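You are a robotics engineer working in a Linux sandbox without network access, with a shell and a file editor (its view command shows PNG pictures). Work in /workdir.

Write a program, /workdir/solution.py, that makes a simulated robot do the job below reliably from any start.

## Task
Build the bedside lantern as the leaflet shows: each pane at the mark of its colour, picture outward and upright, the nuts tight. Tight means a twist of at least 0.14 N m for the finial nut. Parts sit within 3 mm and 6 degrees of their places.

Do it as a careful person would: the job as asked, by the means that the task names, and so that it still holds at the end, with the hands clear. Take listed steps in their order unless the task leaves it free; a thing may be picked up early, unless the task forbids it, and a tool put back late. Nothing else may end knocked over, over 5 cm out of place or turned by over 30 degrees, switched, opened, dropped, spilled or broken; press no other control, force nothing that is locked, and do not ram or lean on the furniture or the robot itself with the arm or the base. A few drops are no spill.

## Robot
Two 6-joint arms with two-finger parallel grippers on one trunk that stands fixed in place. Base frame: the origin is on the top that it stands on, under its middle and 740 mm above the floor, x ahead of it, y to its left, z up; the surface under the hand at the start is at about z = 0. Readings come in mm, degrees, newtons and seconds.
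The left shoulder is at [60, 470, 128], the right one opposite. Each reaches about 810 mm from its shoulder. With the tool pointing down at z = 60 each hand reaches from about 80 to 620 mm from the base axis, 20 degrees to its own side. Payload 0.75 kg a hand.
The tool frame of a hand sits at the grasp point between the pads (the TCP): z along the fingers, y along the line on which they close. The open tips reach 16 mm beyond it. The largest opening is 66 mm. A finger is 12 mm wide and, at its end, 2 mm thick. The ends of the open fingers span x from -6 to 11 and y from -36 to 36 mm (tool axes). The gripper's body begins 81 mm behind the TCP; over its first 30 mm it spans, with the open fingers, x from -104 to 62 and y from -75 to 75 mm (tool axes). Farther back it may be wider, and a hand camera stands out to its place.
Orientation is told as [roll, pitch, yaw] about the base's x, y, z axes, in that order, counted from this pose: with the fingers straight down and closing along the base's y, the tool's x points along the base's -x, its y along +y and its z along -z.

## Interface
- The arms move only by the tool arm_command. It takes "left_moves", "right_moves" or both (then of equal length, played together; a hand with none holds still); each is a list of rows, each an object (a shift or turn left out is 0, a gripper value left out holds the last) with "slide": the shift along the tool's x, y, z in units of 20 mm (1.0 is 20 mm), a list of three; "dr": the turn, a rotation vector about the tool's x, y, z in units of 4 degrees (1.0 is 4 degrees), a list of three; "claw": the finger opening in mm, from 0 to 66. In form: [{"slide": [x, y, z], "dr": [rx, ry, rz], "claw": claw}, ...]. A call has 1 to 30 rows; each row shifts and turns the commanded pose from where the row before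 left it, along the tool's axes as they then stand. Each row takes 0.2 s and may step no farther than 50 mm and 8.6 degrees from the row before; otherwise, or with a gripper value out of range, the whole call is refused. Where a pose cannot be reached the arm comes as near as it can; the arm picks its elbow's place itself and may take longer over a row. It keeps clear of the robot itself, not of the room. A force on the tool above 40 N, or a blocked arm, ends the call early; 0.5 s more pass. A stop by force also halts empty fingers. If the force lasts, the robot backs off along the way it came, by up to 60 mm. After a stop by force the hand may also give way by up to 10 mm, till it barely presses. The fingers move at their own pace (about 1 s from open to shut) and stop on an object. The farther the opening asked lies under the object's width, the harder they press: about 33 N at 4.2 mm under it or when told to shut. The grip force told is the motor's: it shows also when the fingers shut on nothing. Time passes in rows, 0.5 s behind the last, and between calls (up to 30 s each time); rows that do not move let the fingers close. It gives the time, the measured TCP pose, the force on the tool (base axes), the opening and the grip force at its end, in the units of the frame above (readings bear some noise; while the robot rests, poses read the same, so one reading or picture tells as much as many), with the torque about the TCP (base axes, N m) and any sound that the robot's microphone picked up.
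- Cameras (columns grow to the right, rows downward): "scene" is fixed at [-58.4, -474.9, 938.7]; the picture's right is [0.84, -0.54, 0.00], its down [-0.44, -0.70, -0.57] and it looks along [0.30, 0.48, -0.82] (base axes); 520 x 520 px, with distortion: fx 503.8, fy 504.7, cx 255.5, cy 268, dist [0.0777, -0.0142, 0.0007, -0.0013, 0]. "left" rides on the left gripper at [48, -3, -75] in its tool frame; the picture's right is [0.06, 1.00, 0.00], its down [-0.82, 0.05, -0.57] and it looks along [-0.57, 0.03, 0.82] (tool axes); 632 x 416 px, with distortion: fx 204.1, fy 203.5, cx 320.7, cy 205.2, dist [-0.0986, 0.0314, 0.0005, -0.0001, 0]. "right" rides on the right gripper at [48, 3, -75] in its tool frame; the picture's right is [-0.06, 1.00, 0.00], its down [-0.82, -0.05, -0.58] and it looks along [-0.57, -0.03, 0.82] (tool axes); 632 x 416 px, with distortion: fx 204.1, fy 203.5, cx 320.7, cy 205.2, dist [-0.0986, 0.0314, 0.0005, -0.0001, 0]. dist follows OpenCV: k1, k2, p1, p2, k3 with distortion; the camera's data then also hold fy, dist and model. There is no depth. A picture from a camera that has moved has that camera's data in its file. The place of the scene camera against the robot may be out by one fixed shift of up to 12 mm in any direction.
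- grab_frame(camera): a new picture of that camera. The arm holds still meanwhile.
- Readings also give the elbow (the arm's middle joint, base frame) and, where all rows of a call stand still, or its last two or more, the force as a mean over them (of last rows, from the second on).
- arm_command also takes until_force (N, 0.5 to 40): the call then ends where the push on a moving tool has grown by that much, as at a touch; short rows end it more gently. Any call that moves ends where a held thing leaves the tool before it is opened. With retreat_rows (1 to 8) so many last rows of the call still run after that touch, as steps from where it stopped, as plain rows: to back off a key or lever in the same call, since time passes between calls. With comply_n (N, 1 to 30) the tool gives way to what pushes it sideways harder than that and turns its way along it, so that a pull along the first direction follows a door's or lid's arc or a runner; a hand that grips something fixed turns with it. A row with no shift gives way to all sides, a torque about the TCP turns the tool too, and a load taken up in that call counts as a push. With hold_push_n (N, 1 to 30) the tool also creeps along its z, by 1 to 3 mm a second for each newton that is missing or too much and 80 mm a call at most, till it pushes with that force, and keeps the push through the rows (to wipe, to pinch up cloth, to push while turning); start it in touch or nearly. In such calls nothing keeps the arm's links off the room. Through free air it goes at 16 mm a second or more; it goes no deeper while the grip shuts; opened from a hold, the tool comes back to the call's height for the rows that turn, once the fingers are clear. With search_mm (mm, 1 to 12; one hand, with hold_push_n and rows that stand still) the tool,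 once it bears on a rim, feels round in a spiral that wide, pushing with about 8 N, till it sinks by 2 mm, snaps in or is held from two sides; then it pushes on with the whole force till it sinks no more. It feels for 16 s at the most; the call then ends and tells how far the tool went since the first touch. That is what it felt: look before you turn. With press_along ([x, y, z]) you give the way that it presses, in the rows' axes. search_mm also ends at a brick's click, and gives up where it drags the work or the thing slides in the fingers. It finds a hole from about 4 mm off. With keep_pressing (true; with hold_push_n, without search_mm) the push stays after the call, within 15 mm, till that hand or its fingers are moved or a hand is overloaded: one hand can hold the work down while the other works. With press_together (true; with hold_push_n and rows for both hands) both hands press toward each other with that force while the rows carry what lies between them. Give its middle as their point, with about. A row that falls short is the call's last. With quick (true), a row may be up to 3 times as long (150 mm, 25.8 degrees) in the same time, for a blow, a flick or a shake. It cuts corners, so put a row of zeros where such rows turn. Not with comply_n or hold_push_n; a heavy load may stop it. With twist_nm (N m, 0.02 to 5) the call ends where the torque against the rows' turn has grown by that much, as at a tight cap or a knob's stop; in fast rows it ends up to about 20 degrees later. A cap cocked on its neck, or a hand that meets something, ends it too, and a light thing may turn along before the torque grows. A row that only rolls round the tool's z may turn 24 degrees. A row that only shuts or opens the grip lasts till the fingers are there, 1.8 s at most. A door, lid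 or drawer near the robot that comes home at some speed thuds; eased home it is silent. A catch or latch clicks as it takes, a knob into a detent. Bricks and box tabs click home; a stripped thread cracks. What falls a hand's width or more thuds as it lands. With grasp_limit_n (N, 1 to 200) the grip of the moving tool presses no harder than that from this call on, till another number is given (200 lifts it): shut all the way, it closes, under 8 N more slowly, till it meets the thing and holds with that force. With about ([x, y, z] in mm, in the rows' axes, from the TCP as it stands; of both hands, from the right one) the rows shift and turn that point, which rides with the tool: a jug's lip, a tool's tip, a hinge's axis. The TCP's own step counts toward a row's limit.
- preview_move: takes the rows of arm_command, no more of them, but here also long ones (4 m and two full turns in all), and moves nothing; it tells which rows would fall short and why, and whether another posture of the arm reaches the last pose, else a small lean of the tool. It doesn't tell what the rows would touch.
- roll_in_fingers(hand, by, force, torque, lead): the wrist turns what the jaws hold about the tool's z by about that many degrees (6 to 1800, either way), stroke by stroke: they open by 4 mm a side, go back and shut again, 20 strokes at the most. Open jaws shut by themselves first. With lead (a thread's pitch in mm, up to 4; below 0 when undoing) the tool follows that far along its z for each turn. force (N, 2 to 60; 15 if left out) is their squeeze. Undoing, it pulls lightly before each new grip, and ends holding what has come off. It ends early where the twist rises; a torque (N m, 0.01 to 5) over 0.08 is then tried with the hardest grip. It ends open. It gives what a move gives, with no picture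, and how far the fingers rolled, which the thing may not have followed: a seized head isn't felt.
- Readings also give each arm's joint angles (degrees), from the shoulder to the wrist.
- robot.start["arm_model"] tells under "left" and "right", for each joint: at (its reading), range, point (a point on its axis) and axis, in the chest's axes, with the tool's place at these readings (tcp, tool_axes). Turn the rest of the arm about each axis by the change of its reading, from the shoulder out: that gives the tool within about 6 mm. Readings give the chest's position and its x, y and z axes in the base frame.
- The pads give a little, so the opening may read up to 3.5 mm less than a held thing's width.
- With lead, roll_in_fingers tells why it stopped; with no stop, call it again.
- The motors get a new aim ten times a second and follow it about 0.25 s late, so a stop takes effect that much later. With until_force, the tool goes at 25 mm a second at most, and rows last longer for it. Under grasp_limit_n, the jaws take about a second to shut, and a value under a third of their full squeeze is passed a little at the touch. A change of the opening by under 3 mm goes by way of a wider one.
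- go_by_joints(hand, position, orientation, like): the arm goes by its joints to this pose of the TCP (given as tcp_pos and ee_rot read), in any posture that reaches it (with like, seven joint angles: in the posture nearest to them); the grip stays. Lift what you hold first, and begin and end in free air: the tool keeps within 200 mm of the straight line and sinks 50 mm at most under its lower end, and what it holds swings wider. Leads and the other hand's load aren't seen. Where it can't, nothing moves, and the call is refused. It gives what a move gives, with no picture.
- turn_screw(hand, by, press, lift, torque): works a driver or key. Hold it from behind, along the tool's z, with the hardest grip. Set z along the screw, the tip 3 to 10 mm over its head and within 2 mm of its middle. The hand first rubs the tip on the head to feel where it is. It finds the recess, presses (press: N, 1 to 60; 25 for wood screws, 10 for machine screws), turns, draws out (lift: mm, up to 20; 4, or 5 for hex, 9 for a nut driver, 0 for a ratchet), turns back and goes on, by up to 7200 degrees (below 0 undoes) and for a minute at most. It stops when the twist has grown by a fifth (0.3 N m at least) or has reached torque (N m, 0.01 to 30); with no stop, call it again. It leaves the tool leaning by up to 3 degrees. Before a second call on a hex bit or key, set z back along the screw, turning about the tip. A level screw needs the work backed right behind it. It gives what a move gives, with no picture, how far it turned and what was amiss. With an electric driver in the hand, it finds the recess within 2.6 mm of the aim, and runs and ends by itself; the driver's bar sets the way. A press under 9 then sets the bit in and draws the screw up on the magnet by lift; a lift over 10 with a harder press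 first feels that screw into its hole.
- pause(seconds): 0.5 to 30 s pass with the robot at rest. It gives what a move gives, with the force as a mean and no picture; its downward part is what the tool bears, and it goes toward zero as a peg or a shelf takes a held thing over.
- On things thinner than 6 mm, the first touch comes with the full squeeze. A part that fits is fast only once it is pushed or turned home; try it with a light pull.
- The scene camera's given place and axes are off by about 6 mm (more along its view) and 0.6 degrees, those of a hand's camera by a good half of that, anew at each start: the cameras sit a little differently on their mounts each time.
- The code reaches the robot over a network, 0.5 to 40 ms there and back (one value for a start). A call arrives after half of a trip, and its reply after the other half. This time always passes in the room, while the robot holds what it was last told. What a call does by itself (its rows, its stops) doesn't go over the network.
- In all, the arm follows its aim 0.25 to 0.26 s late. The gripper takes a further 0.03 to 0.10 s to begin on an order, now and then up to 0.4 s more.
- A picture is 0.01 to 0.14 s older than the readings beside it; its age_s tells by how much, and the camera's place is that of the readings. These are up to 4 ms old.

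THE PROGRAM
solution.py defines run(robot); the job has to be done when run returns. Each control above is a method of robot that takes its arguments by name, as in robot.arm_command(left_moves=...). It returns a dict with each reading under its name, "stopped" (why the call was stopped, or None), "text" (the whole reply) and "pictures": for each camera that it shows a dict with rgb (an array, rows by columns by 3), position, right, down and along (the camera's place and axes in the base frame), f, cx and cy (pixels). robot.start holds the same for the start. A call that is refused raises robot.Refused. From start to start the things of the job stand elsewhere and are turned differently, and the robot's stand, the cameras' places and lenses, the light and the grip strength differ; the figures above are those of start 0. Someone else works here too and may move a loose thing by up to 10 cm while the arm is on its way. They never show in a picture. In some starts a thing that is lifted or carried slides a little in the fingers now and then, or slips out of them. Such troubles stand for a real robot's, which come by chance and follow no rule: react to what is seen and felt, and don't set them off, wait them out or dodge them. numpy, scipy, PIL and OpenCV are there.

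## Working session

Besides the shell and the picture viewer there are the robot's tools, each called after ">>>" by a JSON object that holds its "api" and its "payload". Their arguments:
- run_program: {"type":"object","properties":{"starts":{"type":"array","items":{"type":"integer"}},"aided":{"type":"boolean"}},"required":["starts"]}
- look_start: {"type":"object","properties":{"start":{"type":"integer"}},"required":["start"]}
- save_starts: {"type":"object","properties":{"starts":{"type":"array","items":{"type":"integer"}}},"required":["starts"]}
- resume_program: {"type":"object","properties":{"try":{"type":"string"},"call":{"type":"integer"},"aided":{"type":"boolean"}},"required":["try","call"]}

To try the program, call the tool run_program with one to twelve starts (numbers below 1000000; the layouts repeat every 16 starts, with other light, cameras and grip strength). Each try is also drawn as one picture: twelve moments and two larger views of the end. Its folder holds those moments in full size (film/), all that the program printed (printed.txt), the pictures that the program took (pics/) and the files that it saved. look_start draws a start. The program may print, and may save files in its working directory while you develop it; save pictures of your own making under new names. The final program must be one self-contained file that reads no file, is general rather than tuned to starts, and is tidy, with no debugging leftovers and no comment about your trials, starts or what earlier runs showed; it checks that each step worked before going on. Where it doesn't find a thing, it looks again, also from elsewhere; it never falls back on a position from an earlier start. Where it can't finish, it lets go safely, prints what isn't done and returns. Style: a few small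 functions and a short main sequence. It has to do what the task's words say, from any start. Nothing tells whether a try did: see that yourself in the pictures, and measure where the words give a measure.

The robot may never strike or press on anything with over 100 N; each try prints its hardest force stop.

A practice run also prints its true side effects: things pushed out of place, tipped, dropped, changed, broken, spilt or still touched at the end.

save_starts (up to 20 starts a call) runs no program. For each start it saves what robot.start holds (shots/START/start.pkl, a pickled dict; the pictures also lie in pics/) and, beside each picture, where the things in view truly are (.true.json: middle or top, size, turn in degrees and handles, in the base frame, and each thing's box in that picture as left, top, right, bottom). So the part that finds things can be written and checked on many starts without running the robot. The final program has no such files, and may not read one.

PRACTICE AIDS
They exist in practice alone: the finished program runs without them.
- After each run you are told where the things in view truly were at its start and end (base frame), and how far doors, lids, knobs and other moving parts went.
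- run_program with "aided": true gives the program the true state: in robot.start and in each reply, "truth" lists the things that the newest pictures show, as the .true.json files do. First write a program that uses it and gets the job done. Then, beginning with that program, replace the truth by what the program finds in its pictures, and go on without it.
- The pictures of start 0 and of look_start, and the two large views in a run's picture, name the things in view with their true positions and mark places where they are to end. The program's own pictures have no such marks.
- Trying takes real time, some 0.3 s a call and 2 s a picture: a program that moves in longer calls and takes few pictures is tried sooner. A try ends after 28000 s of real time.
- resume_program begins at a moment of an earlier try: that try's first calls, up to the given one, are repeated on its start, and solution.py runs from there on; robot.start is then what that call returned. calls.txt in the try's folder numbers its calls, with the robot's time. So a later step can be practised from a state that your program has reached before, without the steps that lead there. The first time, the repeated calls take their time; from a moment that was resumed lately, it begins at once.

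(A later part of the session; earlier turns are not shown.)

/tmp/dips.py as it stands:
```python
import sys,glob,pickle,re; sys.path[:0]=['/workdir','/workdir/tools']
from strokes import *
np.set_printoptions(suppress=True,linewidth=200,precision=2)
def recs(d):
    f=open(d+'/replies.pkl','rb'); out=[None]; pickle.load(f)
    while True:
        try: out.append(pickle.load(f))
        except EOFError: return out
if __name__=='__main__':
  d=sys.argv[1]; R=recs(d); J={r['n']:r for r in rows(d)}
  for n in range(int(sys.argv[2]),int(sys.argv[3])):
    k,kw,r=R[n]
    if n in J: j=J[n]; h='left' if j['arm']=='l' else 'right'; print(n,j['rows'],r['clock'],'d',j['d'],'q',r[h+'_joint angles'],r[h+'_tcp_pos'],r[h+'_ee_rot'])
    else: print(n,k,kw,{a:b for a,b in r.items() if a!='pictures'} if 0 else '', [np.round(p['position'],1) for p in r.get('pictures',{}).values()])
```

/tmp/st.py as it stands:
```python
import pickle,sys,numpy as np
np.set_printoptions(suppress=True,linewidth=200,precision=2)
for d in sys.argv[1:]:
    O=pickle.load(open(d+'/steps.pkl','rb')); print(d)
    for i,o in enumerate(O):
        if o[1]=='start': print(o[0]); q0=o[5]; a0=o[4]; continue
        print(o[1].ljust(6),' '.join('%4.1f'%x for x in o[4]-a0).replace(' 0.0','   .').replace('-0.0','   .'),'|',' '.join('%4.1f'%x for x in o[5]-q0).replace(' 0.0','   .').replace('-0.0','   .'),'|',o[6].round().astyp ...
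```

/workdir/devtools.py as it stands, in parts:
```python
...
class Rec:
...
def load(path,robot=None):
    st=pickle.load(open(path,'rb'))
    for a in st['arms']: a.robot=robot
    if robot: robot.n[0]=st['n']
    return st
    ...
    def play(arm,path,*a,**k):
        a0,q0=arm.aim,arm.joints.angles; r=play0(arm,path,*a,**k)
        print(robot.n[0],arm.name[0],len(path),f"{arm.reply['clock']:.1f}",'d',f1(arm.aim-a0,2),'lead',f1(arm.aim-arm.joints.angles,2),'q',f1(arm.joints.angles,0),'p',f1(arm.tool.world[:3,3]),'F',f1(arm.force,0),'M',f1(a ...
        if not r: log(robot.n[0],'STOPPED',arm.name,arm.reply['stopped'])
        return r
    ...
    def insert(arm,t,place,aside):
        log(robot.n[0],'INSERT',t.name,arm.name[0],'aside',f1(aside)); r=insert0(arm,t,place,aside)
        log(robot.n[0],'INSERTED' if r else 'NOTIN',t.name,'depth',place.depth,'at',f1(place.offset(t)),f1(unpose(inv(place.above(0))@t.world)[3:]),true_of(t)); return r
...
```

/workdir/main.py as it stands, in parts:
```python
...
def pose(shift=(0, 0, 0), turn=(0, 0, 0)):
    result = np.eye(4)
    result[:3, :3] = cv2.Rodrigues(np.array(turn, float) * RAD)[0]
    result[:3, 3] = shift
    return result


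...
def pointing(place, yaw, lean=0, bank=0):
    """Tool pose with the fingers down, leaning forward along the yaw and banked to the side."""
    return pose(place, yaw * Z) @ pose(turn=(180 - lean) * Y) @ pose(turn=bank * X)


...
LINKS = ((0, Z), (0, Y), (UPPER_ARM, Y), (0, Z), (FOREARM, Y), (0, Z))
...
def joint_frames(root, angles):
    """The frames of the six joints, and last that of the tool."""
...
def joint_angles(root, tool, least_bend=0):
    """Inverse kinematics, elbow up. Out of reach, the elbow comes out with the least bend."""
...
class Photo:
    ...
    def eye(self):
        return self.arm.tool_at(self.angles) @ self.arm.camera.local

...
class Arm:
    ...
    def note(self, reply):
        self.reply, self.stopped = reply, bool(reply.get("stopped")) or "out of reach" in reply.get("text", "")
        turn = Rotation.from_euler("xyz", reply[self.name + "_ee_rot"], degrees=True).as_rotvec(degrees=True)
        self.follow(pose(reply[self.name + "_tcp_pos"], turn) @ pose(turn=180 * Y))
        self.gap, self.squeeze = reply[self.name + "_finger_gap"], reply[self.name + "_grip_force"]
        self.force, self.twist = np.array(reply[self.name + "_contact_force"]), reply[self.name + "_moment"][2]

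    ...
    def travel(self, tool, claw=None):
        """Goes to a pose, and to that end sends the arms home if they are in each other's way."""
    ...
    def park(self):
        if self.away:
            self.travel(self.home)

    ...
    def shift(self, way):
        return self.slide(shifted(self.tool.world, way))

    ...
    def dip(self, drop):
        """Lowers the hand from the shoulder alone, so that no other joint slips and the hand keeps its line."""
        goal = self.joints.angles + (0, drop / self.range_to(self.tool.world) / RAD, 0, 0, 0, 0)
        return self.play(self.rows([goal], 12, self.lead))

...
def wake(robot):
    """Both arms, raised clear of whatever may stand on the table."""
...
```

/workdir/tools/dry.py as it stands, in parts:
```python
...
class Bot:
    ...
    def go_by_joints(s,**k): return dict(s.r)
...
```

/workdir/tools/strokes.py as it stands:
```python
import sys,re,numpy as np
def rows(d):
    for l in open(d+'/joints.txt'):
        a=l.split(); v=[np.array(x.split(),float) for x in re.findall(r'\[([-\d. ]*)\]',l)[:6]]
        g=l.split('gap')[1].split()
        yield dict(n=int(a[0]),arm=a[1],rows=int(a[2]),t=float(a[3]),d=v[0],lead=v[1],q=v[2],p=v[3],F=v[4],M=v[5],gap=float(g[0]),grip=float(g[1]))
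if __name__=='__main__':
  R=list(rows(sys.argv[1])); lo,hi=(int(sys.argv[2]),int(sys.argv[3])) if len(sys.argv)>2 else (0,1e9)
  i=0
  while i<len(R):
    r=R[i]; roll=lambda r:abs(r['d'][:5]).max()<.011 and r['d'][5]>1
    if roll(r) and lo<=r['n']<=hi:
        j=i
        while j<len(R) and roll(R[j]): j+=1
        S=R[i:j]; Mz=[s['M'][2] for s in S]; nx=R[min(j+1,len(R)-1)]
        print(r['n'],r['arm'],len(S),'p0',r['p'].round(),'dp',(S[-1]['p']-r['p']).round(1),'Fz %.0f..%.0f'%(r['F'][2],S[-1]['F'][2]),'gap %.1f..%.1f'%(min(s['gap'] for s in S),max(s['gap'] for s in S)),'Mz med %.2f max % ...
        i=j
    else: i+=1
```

```bash
cd /workdir; python3 /tmp/st.py runs/045_start103
```

```text
runs/045_start103
left
zero      .    .    .    .    .    . |    . -0.1    .    .    .    . | [  4 -10   4]
zero      .    .    .    .    .    . |    . -0.1    .    .    .    . | [  3 -11   4]
zero      .    .    .    .    .    . |    . -0.1  0.1    .    .    . | [  3 -10   3]
step      .    .    .    .  0.6    . |    . -0.2  0.2    .  0.3    . | [ 1 -4 -2]
zero      .    .    .    .  0.6    . |    . -0.2  0.2    .  0.3    . | [ 2 -3 -1]
zero3     .    .    .    .  0.6    . |    . -0.2  0.2    .  0.3    . | [ 2 -4  0]
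dither    .    .    .    .  0.6    . |    . -0.2  0.2    .  0.4 -0.5 | [ 2 -5  0]
step      .    .    .    .  0.9    . |    . -0.2  0.2    .  0.6  0.1 | [ 1 -4  0]
zero      .    .    .    .  0.9    . |    . -0.3  0.2    .  0.6  0.1 | [ 1 -4  0]
zero3     .    .    .    .  0.9    . |    . -0.3  0.2    .  0.6  0.1 | [ 1 -4  0]
dither    .    .    .    .  0.9    . |    . -0.3  0.3 -0.1  0.6 -0.5 | [ 2 -7  3]
step      .    .    .    .  1.2    . |    . -0.3  0.3    .  0.9    . | [ 0 -3  0]
zero      .    .    .    .  1.2    . |    . -0.3  0.3    .  0.9    . | [ 1 -5  1]
zero3     .    .    .    .  1.2    . |    . -0.3  0.3 -0.1  0.9    . | [ 2 -5  1]
dither    .    .    .    .  1.2    . |    . -0.4  0.3 -0.1  0.9 -0.3 | [ 0 -1 -2]
step      .    .    .    .  0.6    . |    . -0.4  0.3 -0.1  0.8 -0.3 | [ 0 -1  0]
zero      .    .    .    .  0.6    . |    . -0.4  0.2 -0.1  0.8 -0.3 | [ 1 -2  0]
zero3     .    .    .    .  0.6    . |  0.1 -0.4  0.2 -0.1  0.8 -0.3 | [ 1 -2  0]
dither    .    .    .    .  0.6    . |  0.1 -0.4  0.2 -0.1  0.4 -0.2 | [ 2 -4  0]
step      .    .    .    .  0.3    . |  0.1 -0.4  0.4 -0.1    . -0.1 | [ 2 -8  2]
zero      .    .    .    .  0.3    . |  0.1 -0.4  0.4 -0.1    . -0.1 | [ 1 -4  0]
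zero3     .    .    .    .  0.3    . |  0.1 -0.5  0.4 -0.1    . -0.1 | [ 1 -4 -1]
dither    .    .    .    .  0.3    . |  0.1 -0.5  0.4 -0.1  0.2 -0.4 | [ 0 -1 -1]
step      .    .    .    .    .    . |  0.1 -0.5  0.4 -0.1  0.2 -0.4 | [ 0  2 -2]
zero      .    .    .    .    .    . |  0.1 -0.5  0.4 -0.1  0.2 -0.4 | [-1  2 -2]
zero3     .    .    .    .    .    . |  0.1 -0.5  0.3 -0.1  0.2 -0.4 | [ 0  2 -3]
dither    .    .    .    .    .    . |  0.1 -0.5  0.3 -0.2    . -0.3 | [-1  0 -1]
fine      .    .    .    .  0.1    . |  0.1 -0.5  0.3 -0.2    . -0.3 | [-1  0 -1]
fine      .    .    .    .  0.2    . |  0.1 -0.5  0.3 -0.2    . -0.3 | [ 1  0 -2]
fine      .    .    .    .  0.3    . |  0.1 -0.5  0.3 -0.2    . -0.3 | [-1 -2  0]
fine      .    .    .    .  0.4    . |  0.1 -0.5  0.3 -0.2    . -0.2 | [ 2 -5  1]
fine      .    .    .    .  0.5    . |  0.1 -0.5  0.3 -0.2  0.2 -0.2 | [-1  0 -2]
fine      .    .    .    .  0.6    . |  0.1 -0.5  0.3 -0.2  0.2 -0.2 | [ 2 -4  1]
fine      .    .    .    .  0.7    . |  0.1 -0.5  0.3 -0.2  0.2 -0.2 | [ 2 -2  2]
fine      .    .    .    .  0.8    . |  0.1 -0.6  0.3 -0.2  0.2 -0.2 | [ 0 -2  0]
fine      .    .    .    .  0.9    . |  0.1 -0.6  0.3 -0.2  0.2 -0.2 | [ 3 -7  2]
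fine      .    .    .    .  1.0    . |  0.1 -0.6  0.3 -0.2  0.2 -0.2 | [ 2 -6  1]
fine      .    .    .    .  1.1    . |  0.1 -0.6  0.3 -0.2  1.2 -0.2 | [-1  5 -4]
fine      .    .    .    .  1.2    . |  0.1 -0.6  0.3 -0.2  1.2 -0.2 | [-1  4 -3]
fine      .    .    .    .  1.3    . |  0.1 -0.6  0.3 -0.2  1.2 -0.1 | [ 0  0 -1]
fine      .    .    .    .  1.4    . |  0.1 -0.6  0.3 -0.2  1.2 -0.1 | [ 0  0 -1]
fine      .    .    .    .  1.3    . |  0.1 -0.6  0.3 -0.2  1.2 -0.1 | [ 0  0 -2]
fine      .    .    .    .  1.2    . |  0.1 -0.6  0.2 -0.2  1.2 -0.1 | [-1  5 -4]
fine      .    .    .    .  1.1    . |  0.1 -0.6  0.2 -0.2  1.2 -0.1 | [ 0  5 -2]
fine      .    .    .    .  1.0    . |  0.1 -0.6  0.2 -0.2  1.2 -0.1 | [ 0  3 -4]
fine      .    .    .    .  0.9    . |  0.1 -0.6  0.2 -0.2  0.7 -0.1 | [ 2 -6  3]
fine      .    .    .    .  0.8    . |  0.1 -0.6  0.2 -0.2  0.6 -0.1 | [ 2 -6  2]
fine      .    .    .    .  0.7    . |  0.1 -0.6  0.2 -0.2  0.6 -0.1 | [ 1 -6  3]
fine      .    .    .    .  0.6    . |  0.1 -0.6  0.2 -0.2  0.6 -0.1 | [0 0 0]
fine      .    .    .    .  0.5    . |  0.1 -0.6  0.2 -0.2  0.6 -0.1 | [ 0  4 -2]
fine      .    .    .    .  0.4    . |  0.1 -0.6  0.2 -0.2  0.6 -0.1 | [ 0  3 -3]
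fine      .    .    .    .  0.3    . |  0.1 -0.6  0.4 -0.2 -0.1 -0.1 | [ 2 -5  3]
fine      .    .    .    .  0.2    . |  0.1 -0.6  0.4 -0.2 -0.1 -0.1 | [ 1 -3  1]
fine      .    .    .    .  0.1    . |  0.1 -0.6  0.4 -0.2 -0.1 -0.1 | [ 1 -3  1]
fine      .    .    .    .    .    . |  0.1 -0.7  0.4 -0.2 -0.1 -0.1 | [-1  1 -1]
fine      .    .    .  0.1    .    . |  0.1 -0.7  0.4 -0.2 -0.1 -0.1 | [ 0  1 -1]
fine      .    .    .  0.2    .    . |  0.1 -0.7  0.4 -0.2 -0.1 -0.1 | [-1  0 -1]
fine      .    .    .  0.3    .    . |  0.1 -0.7  0.4 -0.4 -0.1 -0.1 | [ 1 -3  2]
fine      .    .    .  0.4    .    . |  0.1 -0.7  0.4 -0.4 -0.1 -0.1 | [ 0 -4  2]
fine      .    .    .  0.5    .    . |  0.1 -0.7  0.4 -0.4 -0.1 -0.1 | [ 1 -2  1]
fine      .    .    .  0.6    .    . |  0.1 -0.7  0.4 -0.4 -0.1 -0.1 | [ 0 -2  1]
fine      .    .    .  0.7    .    . |  0.1 -0.7  0.4 -0.6 -0.2 -0.1 | [ 1 -3  2]
fine      .    .    .  0.8    .    . |  0.1 -0.7  0.4 -0.6 -0.2 -0.1 | [ 1 -3  1]
fine      .    .    .  0.9    .    . |  0.1 -0.7  0.4 -0.6 -0.2 -0.1 | [ 2 -3  1]
fine      .    .    .  1.0    .    . |  0.1 -0.7  0.4 -0.8 -0.3 -0.1 | [ 1 -3  1]
fine      .  0.1    .  1.0    .    . |  0.1 -0.7  0.4 -0.8 -0.4 -0.1 | [ 2 -5  3]
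fine      .  0.2    .  1.0    .    . |  0.1 -0.7  0.4 -1.0 -0.2 -0.1 | [-1  3 -3]
fine      .  0.3    .  1.0    .    . |  0.1 -0.7  0.4 -1.0 -0.2 -0.1 | [ 0 -2  1]
fine      .  0.4    .  1.0    .    . |  0.1 -0.7  0.4 -1.0 -0.2 -0.1 | [ 1 -1  2]
fine      .  0.5    .  1.0    .    . |  0.1 -0.7  0.4 -1.0 -0.5 -0.1 | [ 1 -3  3]
fine      .  0.6    .  1.0    .    . |  0.1 -0.7  0.4 -1.0 -0.4 -0.1 | [ 0  3 -1]
fine      .  0.7    .  1.0    .    . |  0.1 -0.7  0.4 -1.0 -0.4 -0.1 | [-1  3 -1]
fine      .  0.8    .  1.0    .    . |  0.1 -0.7  0.4 -1.0 -0.4 -0.1 | [ 1 -2  3]
fine      .  0.9    .  1.0    .    . |  0.1 -0.7  0.7 -1.0 -0.6 -0.1 | [ 1 -3  5]
fine      .  1.0    .  1.0    .    . |  0.1 -0.7  0.7 -1.0 -0.8 -0.1 | [ 2 -2  2]
fine      .  1.1    .  1.0    .    . |  0.1 -0.6  0.7 -1.3 -0.8 -0.1 | [0 0 1]
fine      .  1.2    .  1.0    .    . |  0.1 -0.6  0.7 -1.3 -0.8 -0.1 | [ 1 -1  2]
right
zero      .    .    .    .    .    . |    . -0.1    . -0.1    .    . | [ 7 13  5]
zero      .    .    .    .    .    . |    . -0.1    . -0.1    .    . | [ 6 12  4]
zero      .    .    .    .    .    . |    . -0.1  0.1 -0.1    .    . | [ 5 11  5]
step      .    .    .    .  0.6    . |    . -0.4  0.6  0.1 -0.1    . | [ 7 13  4]
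zero      .    .    .    .  0.6    . |    . -0.4  0.7  0.1 -0.2  0.1 | [ 6 12  4]
zero3     .    .    .    .  0.6    . |    . -0.5  0.8  0.1 -0.2  0.1 | [ 6 11  3]
dither    .    .    .    .  0.6    . |    . -0.5  0.8    .  0.1  0.3 | [ 0  0 -3]
step      .    .    .    .  0.9    . |    . -0.5  0.8    .  0.2  0.2 | [2 6 0]
zero      .    .    .    .  0.9    . |    . -0.5  0.8    .  0.2  0.2 | [4 6 1]
zero3     .    .    .    .  0.9    . |    . -0.5  0.8    .  0.2  0.2 | [1 5 0]
dither    .    .    .    .  0.9    . |    . -0.6  0.9    .  0.2  0.3 | [ 6 12  5]
step      .    .    .    .  1.2    . |    . -0.6  0.9    .  0.3  0.1 | [3 5 0]
zero      .    .    .    .  1.2    . |    . -0.6  0.9    .  0.3  0.1 | [2 5 0]
zero3     .    .    .    .  1.2    . |    . -0.6  0.9    .  0.4  0.1 | [ 2  4 -1]
dither    .    .    .    .  1.2    . |  0.1 -0.7  0.9    .  0.5  0.4 | [ 0  2 -1]
step      .    .    .    .  0.6    . |  0.1 -0.7  0.9  0.1  0.5    . | [ 1  1 -1]
zero      .    .    .    .  0.6    . |    . -0.7  0.8  0.1  0.5    . | [ 1  1 -2]
zero3     .    .    .    .  0.6    . |    . -0.7  0.8  0.1  0.5    . | [2 2 0]
dither    .    .    .    .  0.6    . |    . -0.7  0.8    .    .  0.4 | [ 4 10  4]
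step      .    .    .    .  0.3    . |    . -0.7  0.8    .    .  0.3 | [2 5 0]
zero      .    .    .    .  0.3    . |    . -0.8  0.8    .    .  0.3 | [3 4 0]
zero3     .    .    .    .  0.3    . |    . -0.8  0.8    .    .  0.3 | [3 4 2]
dither    .    .    .    .  0.3    . |    . -0.8  0.8  0.1 -0.1  0.4 | [ 0 -1 -2]
step      .    .    .    .    .    . |    . -0.8  0.8  0.1 -0.4    . | [4 7 3]
zero      .    .    .    .    .    . |    . -0.8  0.8  0.1 -0.4    . | [3 8 3]
zero3     .    .    .    .    .    . |    . -0.8  0.8  0.1 -0.4    . | [3 7 3]
dither    .    .    .    .    .    . |    . -0.9  0.8  0.1 -0.4  0.4 | [ 0  2 -1]
fine      .    .    .    .  0.1    . |    . -0.9  0.8  0.1 -0.4  0.4 | [ 0  1 -1]
fine      .    .    .    .  0.2    . |  0.1 -0.9  0.8  0.1 -0.4  0.4 | [-1  1 -2]
fine      .    .    .    .  0.3    . |  0.1 -0.9  0.8  0.1 -0.4  0.4 | [4 7 2]
fine      .    .    .    .  0.4    . |  0.1 -0.9  0.8  0.1 -0.4  0.4 | [3 7 3]
fine      .    .    .    .  0.5    . |  0.1 -0.9  0.8  0.1 -0.1  0.1 | [-2 -2 -3]
fine      .    .    .    .  0.6    . |  0.1 -0.9  0.8  0.1 -0.1  0.1 | [-1 -2 -2]
fine      .    .    .    .  0.7    . |  0.1 -0.9  0.8  0.1 -0.1  0.1 | [4 7 2]
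fine      .    .    .    .  0.8    . |  0.1 -0.9  0.8  0.1 -0.1  0.1 | [2 7 2]
fine      .    .    .    .  0.9    . |  0.1 -0.9  0.8    .  0.3  0.1 | [-1 -3 -3]
fine      .    .    .    .  1.0    . |  0.1 -0.9  0.8    .  0.3  0.1 | [-1 -2 -2]
fine      .    .    .    .  1.1    . |  0.1 -1.0  0.8    .  0.3  0.1 | [-2 -2 -2]
fine      .    .    .    .  1.2    . |  0.1 -1.0  0.8    .  0.4  0.1 | [ 0  1 -1]
fine      .    .    .    .  1.3    . |  0.1 -1.0  0.8    .  0.4  0.1 | [0 1 0]
fine      .    .    .    .  1.4    . |  0.1 -1.0  0.8    .  0.4  0.1 | [1 4 1]
fine      .    .    .    .  1.3    . |  0.1 -1.0  0.8    .  0.4  0.1 | [2 3 2]
fine      .    .    .    .  1.2    . |  0.1 -1.0  0.8    .  0.5  0.1 | [-1 -4 -3]
fine      .    .    .    .  1.1    . |  0.1 -1.0  0.7 -0.1  0.5  0.1 | [-3 -3 -4]
fine      .    .    .    .  1.0    . |  0.1 -1.0  0.6 -0.1  0.6  0.1 | [-3 -6 -4]
fine      .    .    .    .  0.9    . |  0.1 -1.0  0.3 -0.1  0.7  0.1 | [-2 -6 -5]
fine      .    .    .    .  0.8    . |  0.1 -1.0  0.5    .  0.4  0.1 | [3 6 4]
fine      .    .    .    .  0.7    . |  0.1 -1.0  0.7  0.1  0.2  0.1 | [4 8 4]
fine      .    .    .    .  0.6    . |  0.1 -1.0  0.7  0.1  0.2  0.1 | [1 5 2]
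fine      .    .    .    .  0.5    . |  0.1 -1.0  0.7  0.1  0.2  0.1 | [-2 -3 -2]
fine      .    .    .    .  0.4    . |  0.1 -1.0  0.7    .  0.1  0.1 | [1 3 1]
fine      .    .    .    .  0.3    . |  0.1 -1.0  0.7    .  0.1  0.1 | [2 2 1]
fine      .    .    .    .  0.2    . |  0.1 -1.0  0.6    .  0.1  0.1 | [-3 -7 -4]
fine      .    .    .    .  0.1    . |  0.1 -1.0  0.5    .  0.1  0.1 | [-2 -5 -4]
fine      .    .    .    .    .    . |  0.1 -1.0  0.5    .  0.1  0.1 | [-1 -5 -4]
fine      .    .    .  0.1    .    . |  0.1 -1.0  0.5  0.2    .  0.1 | [0 0 0]
fine      .    .    .  0.2    .    . |  0.1 -1.0  0.5  0.2    .  0.1 | [ 0 -1  0]
fine      .    .    .  0.3    .    . |  0.1 -1.0  0.5  0.2    .  0.1 | [1 2 2]
fine      .    .    .  0.4    .    . |  0.1 -1.0  0.5  0.2    .  0.1 | [1 2 0]
fine      .    .    .  0.5    .    . |  0.1 -1.1  0.6  0.3 -0.4  0.1 | [4 7 3]
fine      .    .    .  0.6    .    . |  0.1 -1.1  0.6  0.3 -0.4  0.1 | [3 5 2]
fine      .    .    .  0.7    .    . |  0.1 -1.1  0.6  0.3 -0.4  0.1 | [3 5 2]
fine      .    .    .  0.8    .    . |  0.1 -1.1  0.7  0.6 -0.5    . | [ 0  0 -2]
fine      .    .    .  0.9    .    . |  0.1 -1.1  0.7  0.7 -0.5    . | [ 0  0 -2]
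fine      .    .    .  1.0    .    . |  0.1 -1.1  0.6  0.7 -0.5    . | [-1  0 -2]
fine      .  0.1    .  1.0    .    . |  0.1 -1.1  0.7  0.8 -0.5    . | [2 2 1]
fine      .  0.2    .  1.0    .    . |  0.1 -1.1  0.8  0.8 -0.6    . | [3 7 5]
fine      .  0.3    .  1.0    .    . |  0.1 -1.1  0.8  0.9 -0.7    . | [2 4 2]
fine      .  0.4    .  1.0    .    . |  0.1 -1.1  0.9  0.9 -0.8    . | [3 5 4]
fine      .  0.5    .  1.0    .    . |  0.1 -1.1  0.9  1.1 -0.8    . | [0 0 0]
fine      .  0.6    .  1.0    .    . |  0.1 -1.1  1.0  1.1 -0.8    . | [1 3 1]
fine      .  0.7    .  1.0    .    . |  0.1 -1.1  1.0  1.1 -0.8    . | [-1 -2  0]
fine      .  0.8    .  1.0    .    . |  0.1 -1.1  1.1  1.1 -0.8    . | [2 4 2]
fine      .  0.9    .  1.0    .    . |  0.1 -1.1  1.2  1.0 -0.9    . | [2 3 2]
fine      .  1.0    .  1.0    .    . |  0.1 -1.1  1.4  1.0 -1.0    . | [1 4 4]
fine      .  1.1    .  1.0    .    . |  0.1 -1.1  1.4  1.0 -1.1    . | [-2 -4  0]
fine      .  1.2    .  1.0    .    . |  0.1 -0.6  1.1  1.0 -0.6    . | [-4 -9 -5]
```

```bash
cd /workdir; export OMP_NUM_THREADS=1; cat > /tmp/map.py <<'E'
import sys,glob,pickle,re; sys.path[:0]=['/workdir','/workdir/tools','/tmp']
from dips import recs
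from main import *
np.set_printoptions(suppress=True,linewidth=200,precision=3)
def rd(r,h):
    turn=Rotation.from_euler("xyz",r[h+"_ee_rot"],degrees=True).as_rotvec(degrees=True)
    return pose(r[h+"_tcp_pos"],turn)@pose(turn=180*Y)
root={h:pose((60,470*s,128)) for h,s in(('left',1),('right',-1))}
for d in ('runs/043_start96','runs/043_start103'):
  R=recs(d)
  for h in root:
    A=np.array([np.r_[joint_angles(root[h],rd(r,h)),np.delete(r[h+'_joint angles'],2)] for k,kw,r in R[1:] if k=='arm_command' and h+'_moves' in kw])
    A=A[(A[:,2]>25)&(A[:,4]>30)]
    for j in range(6):
        s=np.sign(np.corrcoef(A[:,j],A[:,6+j])[0,1]); e=A[:,6+j]-s*A[:,j]; print(h,j+1,s,'%.3f sd %.3f'%(np.median(e),e.std()),end=' | ')
    print()
print([ (kw,r['clock'],R[i][2]['clock']) for i,(k,kw,r) in enumerate(R[1:]) if k=='go_by_joints'][:3])
E
python3 /tmp/map.py
```

```text
left 1 -1.0 0.001 sd 0.036 | left 2 1.0 -11.223 sd 0.048 | left 3 1.0 11.204 sd 0.066 | left 4 -1.0 -0.005 sd 0.056 | left 5 1.0 0.013 sd 0.069 | left 6 -1.0 -0.047 sd 0.053 | 
right 1 1.0 0.001 sd 0.033 | right 2 1.0 -11.216 sd 0.048 | right 3 1.0 11.194 sd 0.070 | right 4 1.0 0.007 sd 0.054 | right 5 1.0 0.026 sd 0.072 | right 6 1.0 -0.052 sd 0.054 | 
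left 1 -1.0 0.007 sd 0.037 | left 2 1.0 -11.217 sd 0.048 | left 3 1.0 11.194 sd 0.066 | left 4 -1.0 -0.016 sd 0.052 | left 5 1.0 0.040 sd 0.069 | left 6 -1.0 -0.045 sd 0.057 | 
right 1 1.0 -0.003 sd 0.038 | right 2 1.0 -11.220 sd 0.047 | right 3 1.0 11.201 sd 0.069 | right 4 1.0 0.003 sd 0.053 | right 5 1.0 0.017 sd 0.072 | right 6 1.0 -0.048 sd 0.052 | 
[({'hand': 'right', 'position': [np.float64(336.7629459796179), np.float64(-107.4450422692952), np.float64(256.9683447376744)], 'orientation': [np.float64(-0.9816474572637242), np.float64(0.717918937065623), np.float64(0.397169693457729)], 'like': [52.7, 21.7, 0.0, 54.0, 0.0, 105.0, 52.2]}, 2.2, 1.5), ({'hand': 'left', 'position': [np.float64(333.4), np.float64(115.39999999999988), np.float64(270.89999999999964)], 'orientation': [np.float64(0.8000000000000314), np.float64(0.6000000000000135), np.float64(-0.19999999999999396)], 'like': [52.4, 21.1, 0.0, 52.7, 0.0, 107.3, 52.1]}, 6.0, 5.2)]
```

```bash
cd /workdir; cat > solution.py <<'E'
import sys; sys.path.insert(0,"/workdir")
from devtools import *
def run(robot):
    arms=wake(robot); out=[]
    for arm,tool in ((arms[0],pointing((200,0,250),-70,10)),(arms[1],pointing((290,40,250),65,20))):
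        arm.other.park(); arm.travel(tool,3)
        arm.shift(-8*Z); arm.shift(-6*Z)
        def rec(tag,cmd):
            out.append((arm.name,tag,np.array(cmd),arm.reply['clock'],arm.aim,np.delete(arm.reply[arm.name+'_joint angles'],2),arm.force,arm.joints.angles))
        rec('start',np.zeros(6)); E=np.eye(6)
        def go(tag,d):
            a=arm.aim+d; arm.command=joint_frames(arm.root,a)[-1]; s=-arm.side
            turn = Rotation.from_matrix((arm.command @ pose(turn=180 * Y))[:3, :3]).as_euler("xyz", degrees=True)
            like=np.insert(a*(s,1,1,s,1,s)+(0,-11.22,11.2,0,0.02,-0.05),2,0)
            t=arm.reply['clock']
            try: arm.note(robot.go_by_joints(hand=arm.name,position=list(arm.command[:3,3]),orientation=list(turn),like=list(like)))
            except robot.Refused as e: print('refused',e)
            rec('%.1f'%(arm.reply['clock']-t),d)
        for k in range(2): go('zero',0*E[0])
        print(arm.reply['text'])
        for k in range(10): go('fine',0.1*E[4])
        for k in range(10): go('fine',-0.1*E[4])
        for k in range(8): go('fine',0.1*E[3])
        for k in range(10): go('fine',0.25*E[1])
        for k in range(4): go('fine',-0.6*E[4])
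        arm.play([arm.aim]); rec('row',0*E[0])
        arm.play([arm.aim+.5*E[1]]); rec('row',0*E[0])
    pickle.dump(out,open('steps.pkl','wb'))
E
```

```text
(no output)
```

>>> {"api": "run_program", "payload": {"starts": [103], "aided": true}}

```text
start 103: the program ran to its end; ended at 87 s after 104 calls; force stops 0; side effects: none; picture: runs/046_start103/film.png
truly, at the start (base frame, mm): lantern base middle [244.0, -11.0, 86.0], turned -78.0 degrees; battery candle middle [305.0, -451.0, 29.0], turned -153.0 degrees; corner post middle [125.0, 140.0, 69.0], turned -90.0 degrees; corner post middle [125.0, 206.0, 69.0], turned -90.0 degrees; corner post middle [125.0, 272.0, 69.0], turned -90.0 degrees; corner post middle [125.0, 338.0, 69.0], turned -90.0 degrees; lantern pane middle [343.0, 305.0, 67.0], turned -90.0 degrees; lantern pane middle [225.0, 170.0, 67.0], turned -90.0 degrees; lantern pane middle [223.0, 305.0, 67.0], turned -90.0 degrees; lantern pane middle [343.0, 170.0, 67.0], turned -90.0 degrees; top frame middle [310.0, -205.0, 25.0], turned -90.0 degrees; lantern roof middle [18.0, -128.0, 22.0], turned -159.0 degrees; finial nut middle [149.0, -351.0, 21.0], turned 11.0 degrees; finial nut middle [254.0, -372.0, 21.0], turned -67.0 degrees; finial nut middle [311.0, -335.0, 21.0], turned 90.0 degrees; finial nut middle [506.0, -262.0, 12.0], turned 16.0 degrees
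truly, at the end (base frame, mm): lantern base middle [244.0, -11.0, 86.0], turned -78.0 degrees; battery candle middle [305.0, -451.0, 29.0], turned -153.0 degrees; corner post middle [125.0, 140.0, 69.0], turned -90.0 degrees; corner post middle [125.0, 206.0, 69.0], turned -90.0 degrees; corner post middle [125.0, 272.0, 69.0], turned -90.0 degrees; corner post middle [125.0, 338.0, 69.0], turned -90.0 degrees; lantern pane middle [343.0, 305.0, 67.0], turned -90.0 degrees; lantern pane middle [225.0, 170.0, 67.0], turned -90.0 degrees; lantern pane middle [223.0, 305.0, 67.0], turned -90.0 degrees; lantern pane middle [343.0, 170.0, 67.0], turned -90.0 degrees; top frame middle [310.0, -205.0, 25.0], turned -90.0 degrees; lantern roof middle [18.0, -128.0, 22.0], turned -159.0 degrees; finial nut middle [254.0, -372.0, 21.0], turned -67.0 degrees; finial nut middle [311.0, -335.0, 21.0], turned 90.0 degrees; finial nut middle [506.0, -262.0, 12.0], turned 16.0 degrees; lantern project board middle [245.0, 0.0, 11.0], turned -90.0 degrees
clock: 12.1
left_tcp_pos: [200.1, 1.4, 236.8]
left_ee_rot: [0.0, -10.0, -69.9]
left_contact_force: [3.0, -10.8, 4.1]
left_moment: [0.11, 0.06, 0.01]
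left_finger_gap: 3.6
left_grip_force: 0.0
left_joint angles: [73.6, 19.8, 0.0, 61.9, -0.6, 88.3, 3.6]
left_elbow: [103.8, 319.2, 390.1]
right_tcp_pos: [135.0, -346.1, 278.7]
right_ee_rot: [0.0, 0.2, 59.9]
right_contact_force: [2.2, 1.6, 1.6]
right_moment: [0.07, -0.04, -0.03]
right_finger_gap: 66.0
right_grip_force: 0.0
right_joint angles: [58.8, -39.2, 0.0, 113.7, 0.0, 105.8, -1.1]
right_elbow: [-14.1, -593.2, 397.9]
chest position: [0.1, 0.1, 128.1]
chest axes: [[1.0, 0.0, 0.0], [0.0, 1.0, 0.0], [0.0, 0.0, 1.0]]
clock: 54.8
left_tcp_pos: [134.7, 346.1, 278.9]
left_ee_rot: [-0.1, 0.2, -60.0]
left_contact_force: [1.3, -2.0, 1.7]
left_moment: [-0.03, -0.12, 0.05]
left_finger_gap: 3.6
left_grip_force: 0.0
left_joint angles: [58.9, -39.2, 0.0, 113.7, 0.1, 105.8, -1.2]
left_elbow: [-13.9, 593.2, 398.2]
right_tcp_pos: [289.7, 38.8, 236.4]
right_ee_rot: [-0.2, -19.6, 64.9]
right_contact_force: [5.6, 12.2, 5.1]
right_moment: [-0.16, 0.19, 0.03]
right_finger_gap: 3.6
right_grip_force: 0.0
right_joint angles: [65.9, 29.1, 0.0, 48.6, -0.6, 82.6, 1.0]
right_elbow: [141.0, -289.2, 361.0]
chest position: [0.1, 0.1, 128.1]
chest axes: [[1.0, 0.0, 0.0], [0.0, 1.0, 0.0], [0.0, 0.0, 1.0]]
```

```bash
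cd /workdir; python3 /tmp/st.py runs/046_start103; head -30 runs/046_start103/printed.txt
```

```text
runs/046_start103
left
0.8       .    .    .    .    .    . |    . -0.1  0.1    . -0.2    . | [  3 -11   4]
0.7       .    .    .    .    .    . |    . -0.1  0.2    . -0.2    . | [  3 -11   4]
0.7       .    .    .    .  0.1    . |    . -0.1  0.2    . -0.2    . | [  4 -10   3]
0.8       .    .    .    .  0.2    . |    . -0.1  0.2    . -0.2    . | [  2 -10   3]
0.7       .    .    .    .  0.3    . |    . -0.2  0.4    . -0.3    . | [  3 -12   4]
0.7       .    .    .    .  0.4    . |    . -0.2  0.4    .  0.3    . | [ 1  0 -2]
0.8       .    .    .    .  0.5    . |    . -0.2  0.3    .  0.4    . | [ 0 -1 -1]
0.7       .    .    .    .  0.6    . |    . -0.2  0.3    .  0.4    . | [ 2 -2 -1]
0.7       .    .    .    .  0.7    . |    . -0.2  0.3    .  0.4    . | [ 1 -2 -1]
0.8       .    .    .    .  0.8    . |    . -0.2  0.3    .  0.4    . | [  3 -11   4]
0.7       .    .    .    .  0.9    . |    . -0.2  0.4    .  0.4    . | [  3 -11   4]
0.7       .    .    .    .  1.0    . |    . -0.3  0.4    .  0.9    . | [ 0  2 -2]
0.8       .    .    .    .  0.9    . |    . -0.3  0.3    .  0.9    . | [ 0 -1 -1]
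0.7       .    .    .    .  0.8    . |    . -0.3  0.3    .  0.9    . | [ 0  0 -3]
0.7       .    .    .    .  0.7    . |    . -0.3  0.3    .  0.9    . | [ 0  1 -2]
0.8       .    .    .    .  0.6    . |    . -0.3  0.3    .  0.9    . | [ 0  0 -2]
0.7       .    .    .    .  0.5    . |  0.1 -0.3  0.3 -0.2  0.4  0.1 | [ 1 -7  2]
0.8       .    .    .    .  0.4    . |  0.1 -0.3  0.3 -0.2  0.4  0.1 | [ 1 -2  0]
0.7       .    .    .    .  0.3    . |  0.1 -0.3  0.3 -0.2  0.4  0.1 | [ 1 -3  0]
0.7       .    .    .    .  0.2    . |  0.1 -0.3  0.3 -0.2  0.3 -0.2 | [ 0 -3  0]
0.8       .    .    .    .  0.1    . |  0.1 -0.4  0.3 -0.2  0.1 -0.1 | [ 2 -5  2]
0.7       .    .    .    .    .    . |  0.1 -0.4  0.3 -0.2  0.1 -0.1 | [0 0 0]
0.7       .    .    .  0.1    .    . |  0.1 -0.4  0.3 -0.2  0.1 -0.1 | [ 0 -1 -2]
0.7       .    .    .  0.2    .    . |  0.1 -0.4  0.2 -0.2  0.1 -0.1 | [ 0 -1  0]
0.8       .    .    .  0.3    .    . |  0.1 -0.4  0.2 -0.2  0.1 -0.1 | [ 0 -1 -2]
0.7       .    .    .  0.4    .    . |  0.1 -0.4  0.2 -0.4  0.1 -0.1 | [ 0 -2 -1]
0.7       .    .    .  0.5    .    . |  0.1 -0.4  0.2 -0.5  0.1 -0.1 | [ 0  0 -1]
0.8       .    .    .  0.6    .    . |  0.1 -0.4  0.2 -0.5  0.1 -0.1 | [ 0 -1 -1]
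0.7       .    .    .  0.7    .    . |  0.1 -0.4  0.2 -0.6  0.1 -0.1 | [ 0 -1 -1]
0.8       .    .    .  0.8    .    . |  0.1 -0.4  0.2 -0.7  0.1 -0.1 | [1 0 0]
0.7       .  0.2    .  0.8    .    . |  0.1 -0.4  0.2 -0.7 -0.1 -0.1 | [ 0 -2  0]
0.7       .  0.5    .  0.8    .    . |  0.1 -0.4  0.2 -0.9    . -0.1 | [-1  3 -2]
0.8       .  0.7    .  0.8    .    . |  0.1 -0.4  0.2 -0.9 -0.1 -0.1 | [0 2 2]
0.7       .  1.0    .  0.8    .    . |  0.1 -0.3  0.2 -0.9 -0.1 -0.1 | [-2  5 -2]
0.7       .  1.2    .  0.8    .    . |  0.1 -0.2  0.2 -0.9 -0.2 -0.1 | [1 0 2]
0.8       .  1.5    .  0.8    .    . |  0.1 -0.2  0.4 -0.9 -0.6 -0.1 | [0 0 4]
0.7       .  1.7    .  0.8    .    . |  0.1  0.4  0.4 -0.9    . -0.1 | [-2  5 -1]
0.7       .  2.0    .  0.8    .    . |  0.1  0.7  0.4 -0.9 -0.2 -0.1 | [-2  6 -2]
0.8       .  2.2    .  0.8    .    . |  0.1  0.8  0.4 -0.9 -0.2 -0.1 | [-1  2  1]
0.7       .  2.5    .  0.8    .    . |  0.1  1.0  0.4 -0.9 -0.4 -0.1 | [-1  1  2]
0.7       .  2.5    .  0.8 -0.6    . |  0.1  1.4  0.3 -0.9 -0.6 -0.1 | [-1  2 -1]
0.8       .  2.5    .  0.8 -1.2    . |  0.1  1.4  0.3 -0.9 -1.1 -0.1 | [-1  3  0]
0.7       .  2.5    .  0.8 -1.8    . |  0.1  1.4  0.4 -0.9 -2.1 -0.1 | [ 1 -5  4]
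0.8       .  2.5    .  0.8 -2.4    . |  0.1  1.4  0.4 -0.9 -2.2 -0.1 | [-2  5 -2]
row       .  2.5    .  0.8 -2.4    . |  0.1  1.4  0.3 -0.9 -2.2 -0.1 | [-2  5 -3]
row       .  3.0    .  0.8 -2.4    . |  0.1  1.5  0.4 -0.9 -2.8 -0.1 | [-1  2  0]
right
0.8       .    .    .    .    .    . |    .    .    . -0.1 -0.1    . | [ 6 12  4]
0.7       .    .    .    .    .    . |    . -0.1    . -0.1 -0.1    . | [ 6 12  5]
0.7       .    .    .    .  0.1    . |    . -0.1  0.1 -0.1 -0.1    . | [ 5 12  4]
0.8       .    .    .    .  0.2    . |    . -0.2  0.4 -0.1 -0.2    . | [ 6 12  5]
0.7       .    .    .    .  0.3    . |    . -0.3  0.5 -0.1 -0.2    . | [ 6 12  5]
0.7       .    .    .    .  0.4    . |    . -0.5  1.0 -0.1 -0.5    . | [ 6 12  5]
0.8       .    .    .    .  0.5    . |    . -0.5  1.0    . -0.4    . | [ 1  1 -2]
0.7       .    .    .    .  0.6    . |    . -0.5  0.8  0.1 -0.1    . | [ 5 10  4]
0.7       .    .    .    .  0.7    . |    . -0.6  0.8  0.1 -0.1    . | [ 4 11  3]
0.8       .    .    .    .  0.8    . |    . -0.6  0.8  0.1 -0.1    . | [ 5 10  3]
0.7       .    .    .    .  0.9    . |    . -0.6  0.9    . -0.1    . | [ 4 10  2]
0.7       .    .    .    .  1.0    . |    . -0.6  0.9    . -0.1    . | [ 5 10  2]
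0.8       .    .    .    .  0.9    . |    . -0.6  0.9    . -0.1    . | [4 9 2]
0.7       .    .    .    .  0.8    . |    . -0.6  0.9    .    .    . | [ 1  2 -1]
0.7       .    .    .    .  0.7    . |    . -0.7  0.9    .    .    . | [ 1  2 -1]
0.8       .    .    .    .  0.6    . |    . -0.7  0.7    .  0.2    . | [-1 -3 -4]
0.7       .    .    .    .  0.5    . |    . -0.7  0.7    .  0.2    . | [-2 -2 -4]
0.7       .    .    .    .  0.4    . |    . -0.7  0.7  0.1 -0.2    . | [3 9 5]
0.8       .    .    .    .  0.3    . |    . -0.7  0.7  0.1 -0.3    . | [4 8 4]
0.7       .    .    .    .  0.2    . |    . -0.7  0.7  0.1 -0.3    . | [2 5 1]
0.7       .    .    .    .  0.1    . |    . -0.7  0.7  0.1 -0.3    . | [2 5 2]
0.8       .    .    .    .    .    . |    . -0.7  0.7  0.1 -0.3    . | [-1 -2 -4]
0.7       .    .    .  0.1    .    . |    . -0.7  0.6  0.1 -0.3    . | [-2 -3 -4]
0.7       .    .    .  0.2    .    . |    . -0.7  0.4  0.1 -0.3    . | [-3 -5 -4]
0.8       .    .    .  0.3    .    . |    . -0.8  0.5  0.2 -0.3    . | [4 6 4]
0.7       .    .    .  0.4    .    . |    . -0.8  0.6  0.2 -0.5    . | [3 8 5]
0.7       .    .    .  0.5    .    . |    . -0.8  0.6  0.2 -0.6    . | [4 8 5]
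0.8       .    .    .  0.6    .    . |    . -0.8  0.6  0.3 -0.6  0.1 | [2 3 0]
0.7       .    .    .  0.7    .    . |    . -0.8  0.6  0.5 -0.6 -0.1 | [3 6 2]
0.7       .    .    .  0.8    .    . |    . -0.8  0.7  0.5 -0.6 -0.1 | [3 7 3]
0.8       .  0.3    .  0.8    .    . |    . -0.8  0.6  0.7 -0.6 -0.1 | [1 5 1]
0.7       .  0.5    .  0.8    .    . |    . -0.8  0.7  0.7 -0.8 -0.1 | [2 5 4]
0.7       .  0.8    .  0.8    .    . |    . -0.8  0.7  0.9 -0.8 -0.1 | [1 4 4]
0.8       .  1.0    .  0.8    .    . |    . -0.8  1.1  0.9 -1.1 -0.1 | [1 4 4]
0.7       .  1.3    .  0.8    .    . |    . -0.4  0.8  0.9 -0.6 -0.1 | [ -4 -10  -5]
0.8       .  1.5    .  0.8    .    . |    . -0.4  0.9  0.9 -0.8 -0.1 | [1 2 3]
0.7       .  1.8    .  0.8    .    . |    .    .  0.8  0.9 -0.8 -0.1 | [-3 -6 -1]
0.7       .  2.0    .  0.8    .    . |    .    .  0.9  0.9 -0.8 -0.1 | [-1 -1  2]
0.8       .  2.3    .  0.8    .    . |    .  0.3  0.9  0.9 -0.8 -0.1 | [-2 -4  0]
0.7       .  2.5    .  0.8    .    . |    .  0.7  0.9  0.9 -0.9 -0.1 | [-4 -7 -3]
0.7       .  2.5    .  0.8 -0.6    . |    .  0.8  0.9  0.8 -1.0 -0.1 | [-3 -7 -2]
0.8       .  2.5    .  0.8 -1.2    . |    .  0.9  0.8  0.9 -1.6    . | [-1 -2  1]
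0.7       .  2.5    .  0.8 -1.8    . |    .  0.9  0.9  0.8 -2.3 -0.1 | [2 1 1]
0.8       .  2.5    .  0.8 -2.4    . |    .  0.9  0.9  0.9 -3.2 -0.1 | [2 5 4]
row       .  2.5    .  0.8 -2.4    . |    .  0.9  0.9  0.9 -3.2 -0.1 | [2 4 3]
row       .  3.0    .  0.8 -2.4    . |    .  0.9  1.2  0.9 -3.5 -0.1 | [1 2 3]
clock: 12.1
left_tcp_pos: [200.1, 1.4, 236.8]
left_ee_rot: [0.0, -10.0, -69.9]
left_contact_force: [3.0, -10.8, 4.1]
left_moment: [0.11, 0.06, 0.01]
left_finger_gap: 3.6
left_grip_force: 0.0
left_joint angles: [73.6, 19.8, 0.0, 61.9, -0.6, 88.3, 3.6]
left_elbow: [103.8, 319.2, 390.1]
right_tcp_pos: [135.0, -346.1, 278.7]
right_ee_rot: [0.0, 0.2, 59.9]
right_contact_force: [2.2, 1.6, 1.6]
right_moment: [0.07, -0.04, -0.03]
right_finger_gap: 66.0
right_grip_force: 0.0
right_joint angles: [58.8, -39.2, 0.0, 113.7, 0.0, 105.8, -1.1]
right_elbow: [-14.1, -593.2, 397.9]
chest position: [0.1, 0.1, 128.1]
chest axes: [[1.0, 0.0, 0.0], [0.0, 1.0, 0.0], [0.0, 0.0, 1.0]]
clock: 54.8
left_tcp_pos: [134.7, 346.1, 278.9]
left_ee_rot: [-0.1, 0.2, -60.0]
left_contact_force: [1.3, -2.0, 1.7]
left_moment: [-0.03, -0.12, 0.05]
left_finger_gap: 3.6
left_grip_force: 0.0
left_joint angles: [58.9, -39.2, 0.0, 113.7, 0.1, 105.8, -1.2]
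left_elbow: [-13.9, 593.2, 398.2]
right_tcp_pos: [289.7, 38.8, 236.4]
right_ee_rot: [-0.2, -19.6, 64.9]
```

```bash
cd /workdir; cat > solution.py <<'E'
import sys; sys.path.insert(0,"/workdir")
from devtools import *
def run(robot):
    arms=wake(robot); out=[]
    for arm,tool in ((arms[0],pointing((200,0,250),-70,10)),(arms[1],pointing((290,40,250),65,20))):
        arm.other.park(); arm.travel(tool,3)
        arm.shift(-8*Z); arm.dip(6); arm.dip(6)
        def rec(tag):
            out.append((arm.name,tag,arm.reply['clock'],arm.aim,arm.joints.angles,arm.force,np.array(arm.reply[arm.name+'_moment']),np.delete(arm.reply[arm.name+'_joint angles'],2)))
        rec('start'); E=np.eye(6)
        def go(tag,*ds):
            a=arm.aim; arm.play([a+d for d in ds]); rec(tag)
        for k in range(16): go('j2',0.1*E[1])
        for k in range(16): go('j5',0.1*E[4])
        for k in range(16): go('j5',-0.1*E[4])
        for k in range(14): go('j6',0.1*E[5])
        for k in range(8): go('j2',0.35*E[1])
        for k in range(8): go('j2d',0.35*E[1]+2*E[5],0.35*E[1]-2*E[5],0.35*E[1]+0.7*E[5],0.35*E[1])
        for s in (.3,.3,.3,-.3,-.3,-.3,.2,-.2): go('j5d',s*E[4]+2*E[5],s*E[4]-2*E[5],s*E[4]+0.7*E[5],s*E[4])
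    pickle.dump(out,open('steps.pkl','wb'))
E
cat > /tmp/st2.py <<'E'
import pickle,sys; sys.path.insert(0,'/workdir')
from main import *
def fm(v,w=5,p=2): return ' '.join(('%*.*f'%(w,p,x) if abs(x)>.5*10**-p else ' '*(w-1)+'.') for x in v)
for d in sys.argv[1:]:
    O=pickle.load(open(d+'/steps.pkl','rb')); print(d)
    for i,(h,tag,t,aim,q,F,Mo,raw) in enumerate(O):
        s=1 if h=='left' else -1; raw=raw*(-s,1,1,-s,1,-s)-(0,-11.22,11.2,0,0.02,-0.05)
        fr=joint_frames(pose((60,470*s,128)),q); p=fr[-1][:3,3]
        tau=np.array([-(f[:3,:3]@ax)@(np.cross(p-f[:3,3],F)/1000+Mo) for f,(_,ax) in zip(fr,LINKS)])
        if tag=='start': print(h,'lead',fm(aim-q)); q0=raw; a0=aim
        print(tag.ljust(5),fm((aim-a0)[[1,4,5]],4,1),'|',fm(raw-q0,4,1),'|',fm(tau))
E
```

```text
(no output)
```

>>> {"api": "run_program", "payload": {"starts": [103], "aided": true}}

```text
start 103: the program ran to its end; ended at 169 s after 186 calls; force stops 0; side effects: lantern base is still touched; picture: runs/047_start103/film.png
truly, at the start (base frame, mm): lantern base middle [244.0, -11.0, 86.0], turned -78.0 degrees; battery candle middle [305.0, -451.0, 29.0], turned -153.0 degrees; corner post middle [125.0, 140.0, 69.0], turned -90.0 degrees; corner post middle [125.0, 206.0, 69.0], turned -90.0 degrees; corner post middle [125.0, 272.0, 69.0], turned -90.0 degrees; corner post middle [125.0, 338.0, 69.0], turned -90.0 degrees; lantern pane middle [343.0, 305.0, 67.0], turned -90.0 degrees; lantern pane middle [225.0, 170.0, 67.0], turned -90.0 degrees; lantern pane middle [223.0, 305.0, 67.0], turned -90.0 degrees; lantern pane middle [343.0, 170.0, 67.0], turned -90.0 degrees; top frame middle [310.0, -205.0, 25.0], turned -90.0 degrees; lantern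 roof middle [18.0, -128.0, 22.0], turned -159.0 degrees; finial nut middle [149.0, -351.0, 21.0], turned 11.0 degrees; finial nut middle [254.0, -372.0, 21.0], turned -67.0 degrees; finial nut middle [311.0, -335.0, 21.0], turned 90.0 degrees; finial nut middle [506.0, -262.0, 12.0], turned 16.0 degrees
truly, at the end (base frame, mm): lantern base middle [245.0, -10.0, 86.0], turned -78.0 degrees; battery candle middle [305.0, -451.0, 29.0], turned -153.0 degrees; corner post middle [125.0, 140.0, 69.0], turned -90.0 degrees; corner post middle [125.0, 206.0, 69.0], turned -90.0 degrees; corner post middle [125.0, 272.0, 69.0], turned -90.0 degrees; corner post middle [125.0, 338.0, 69.0], turned -90.0 degrees; lantern pane middle [342.0, 305.0, 67.0], turned -90.0 degrees; lantern pane middle [225.0, 170.0, 67.0], turned -90.0 degrees; lantern pane middle [223.0, 305.0, 67.0], turned -90.0 degrees; lantern pane middle [343.0, 170.0, 67.0], turned -90.0 degrees; top frame middle [310.0, -205.0, 25.0], turned -90.0 degrees; lantern roof middle [18.0, -128.0, 22.0], turned -159.0 degrees; finial nut middle [254.0, -372.0, 21.0], turned -67.0 degrees; finial nut middle [311.0, -335.0, 21.0], turned 90.0 degrees; finial nut middle [506.0, -262.0, 12.0], turned 16.0 degrees; lantern project board middle [245.0, 0.0, 11.0], turned -90.0 degrees
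```

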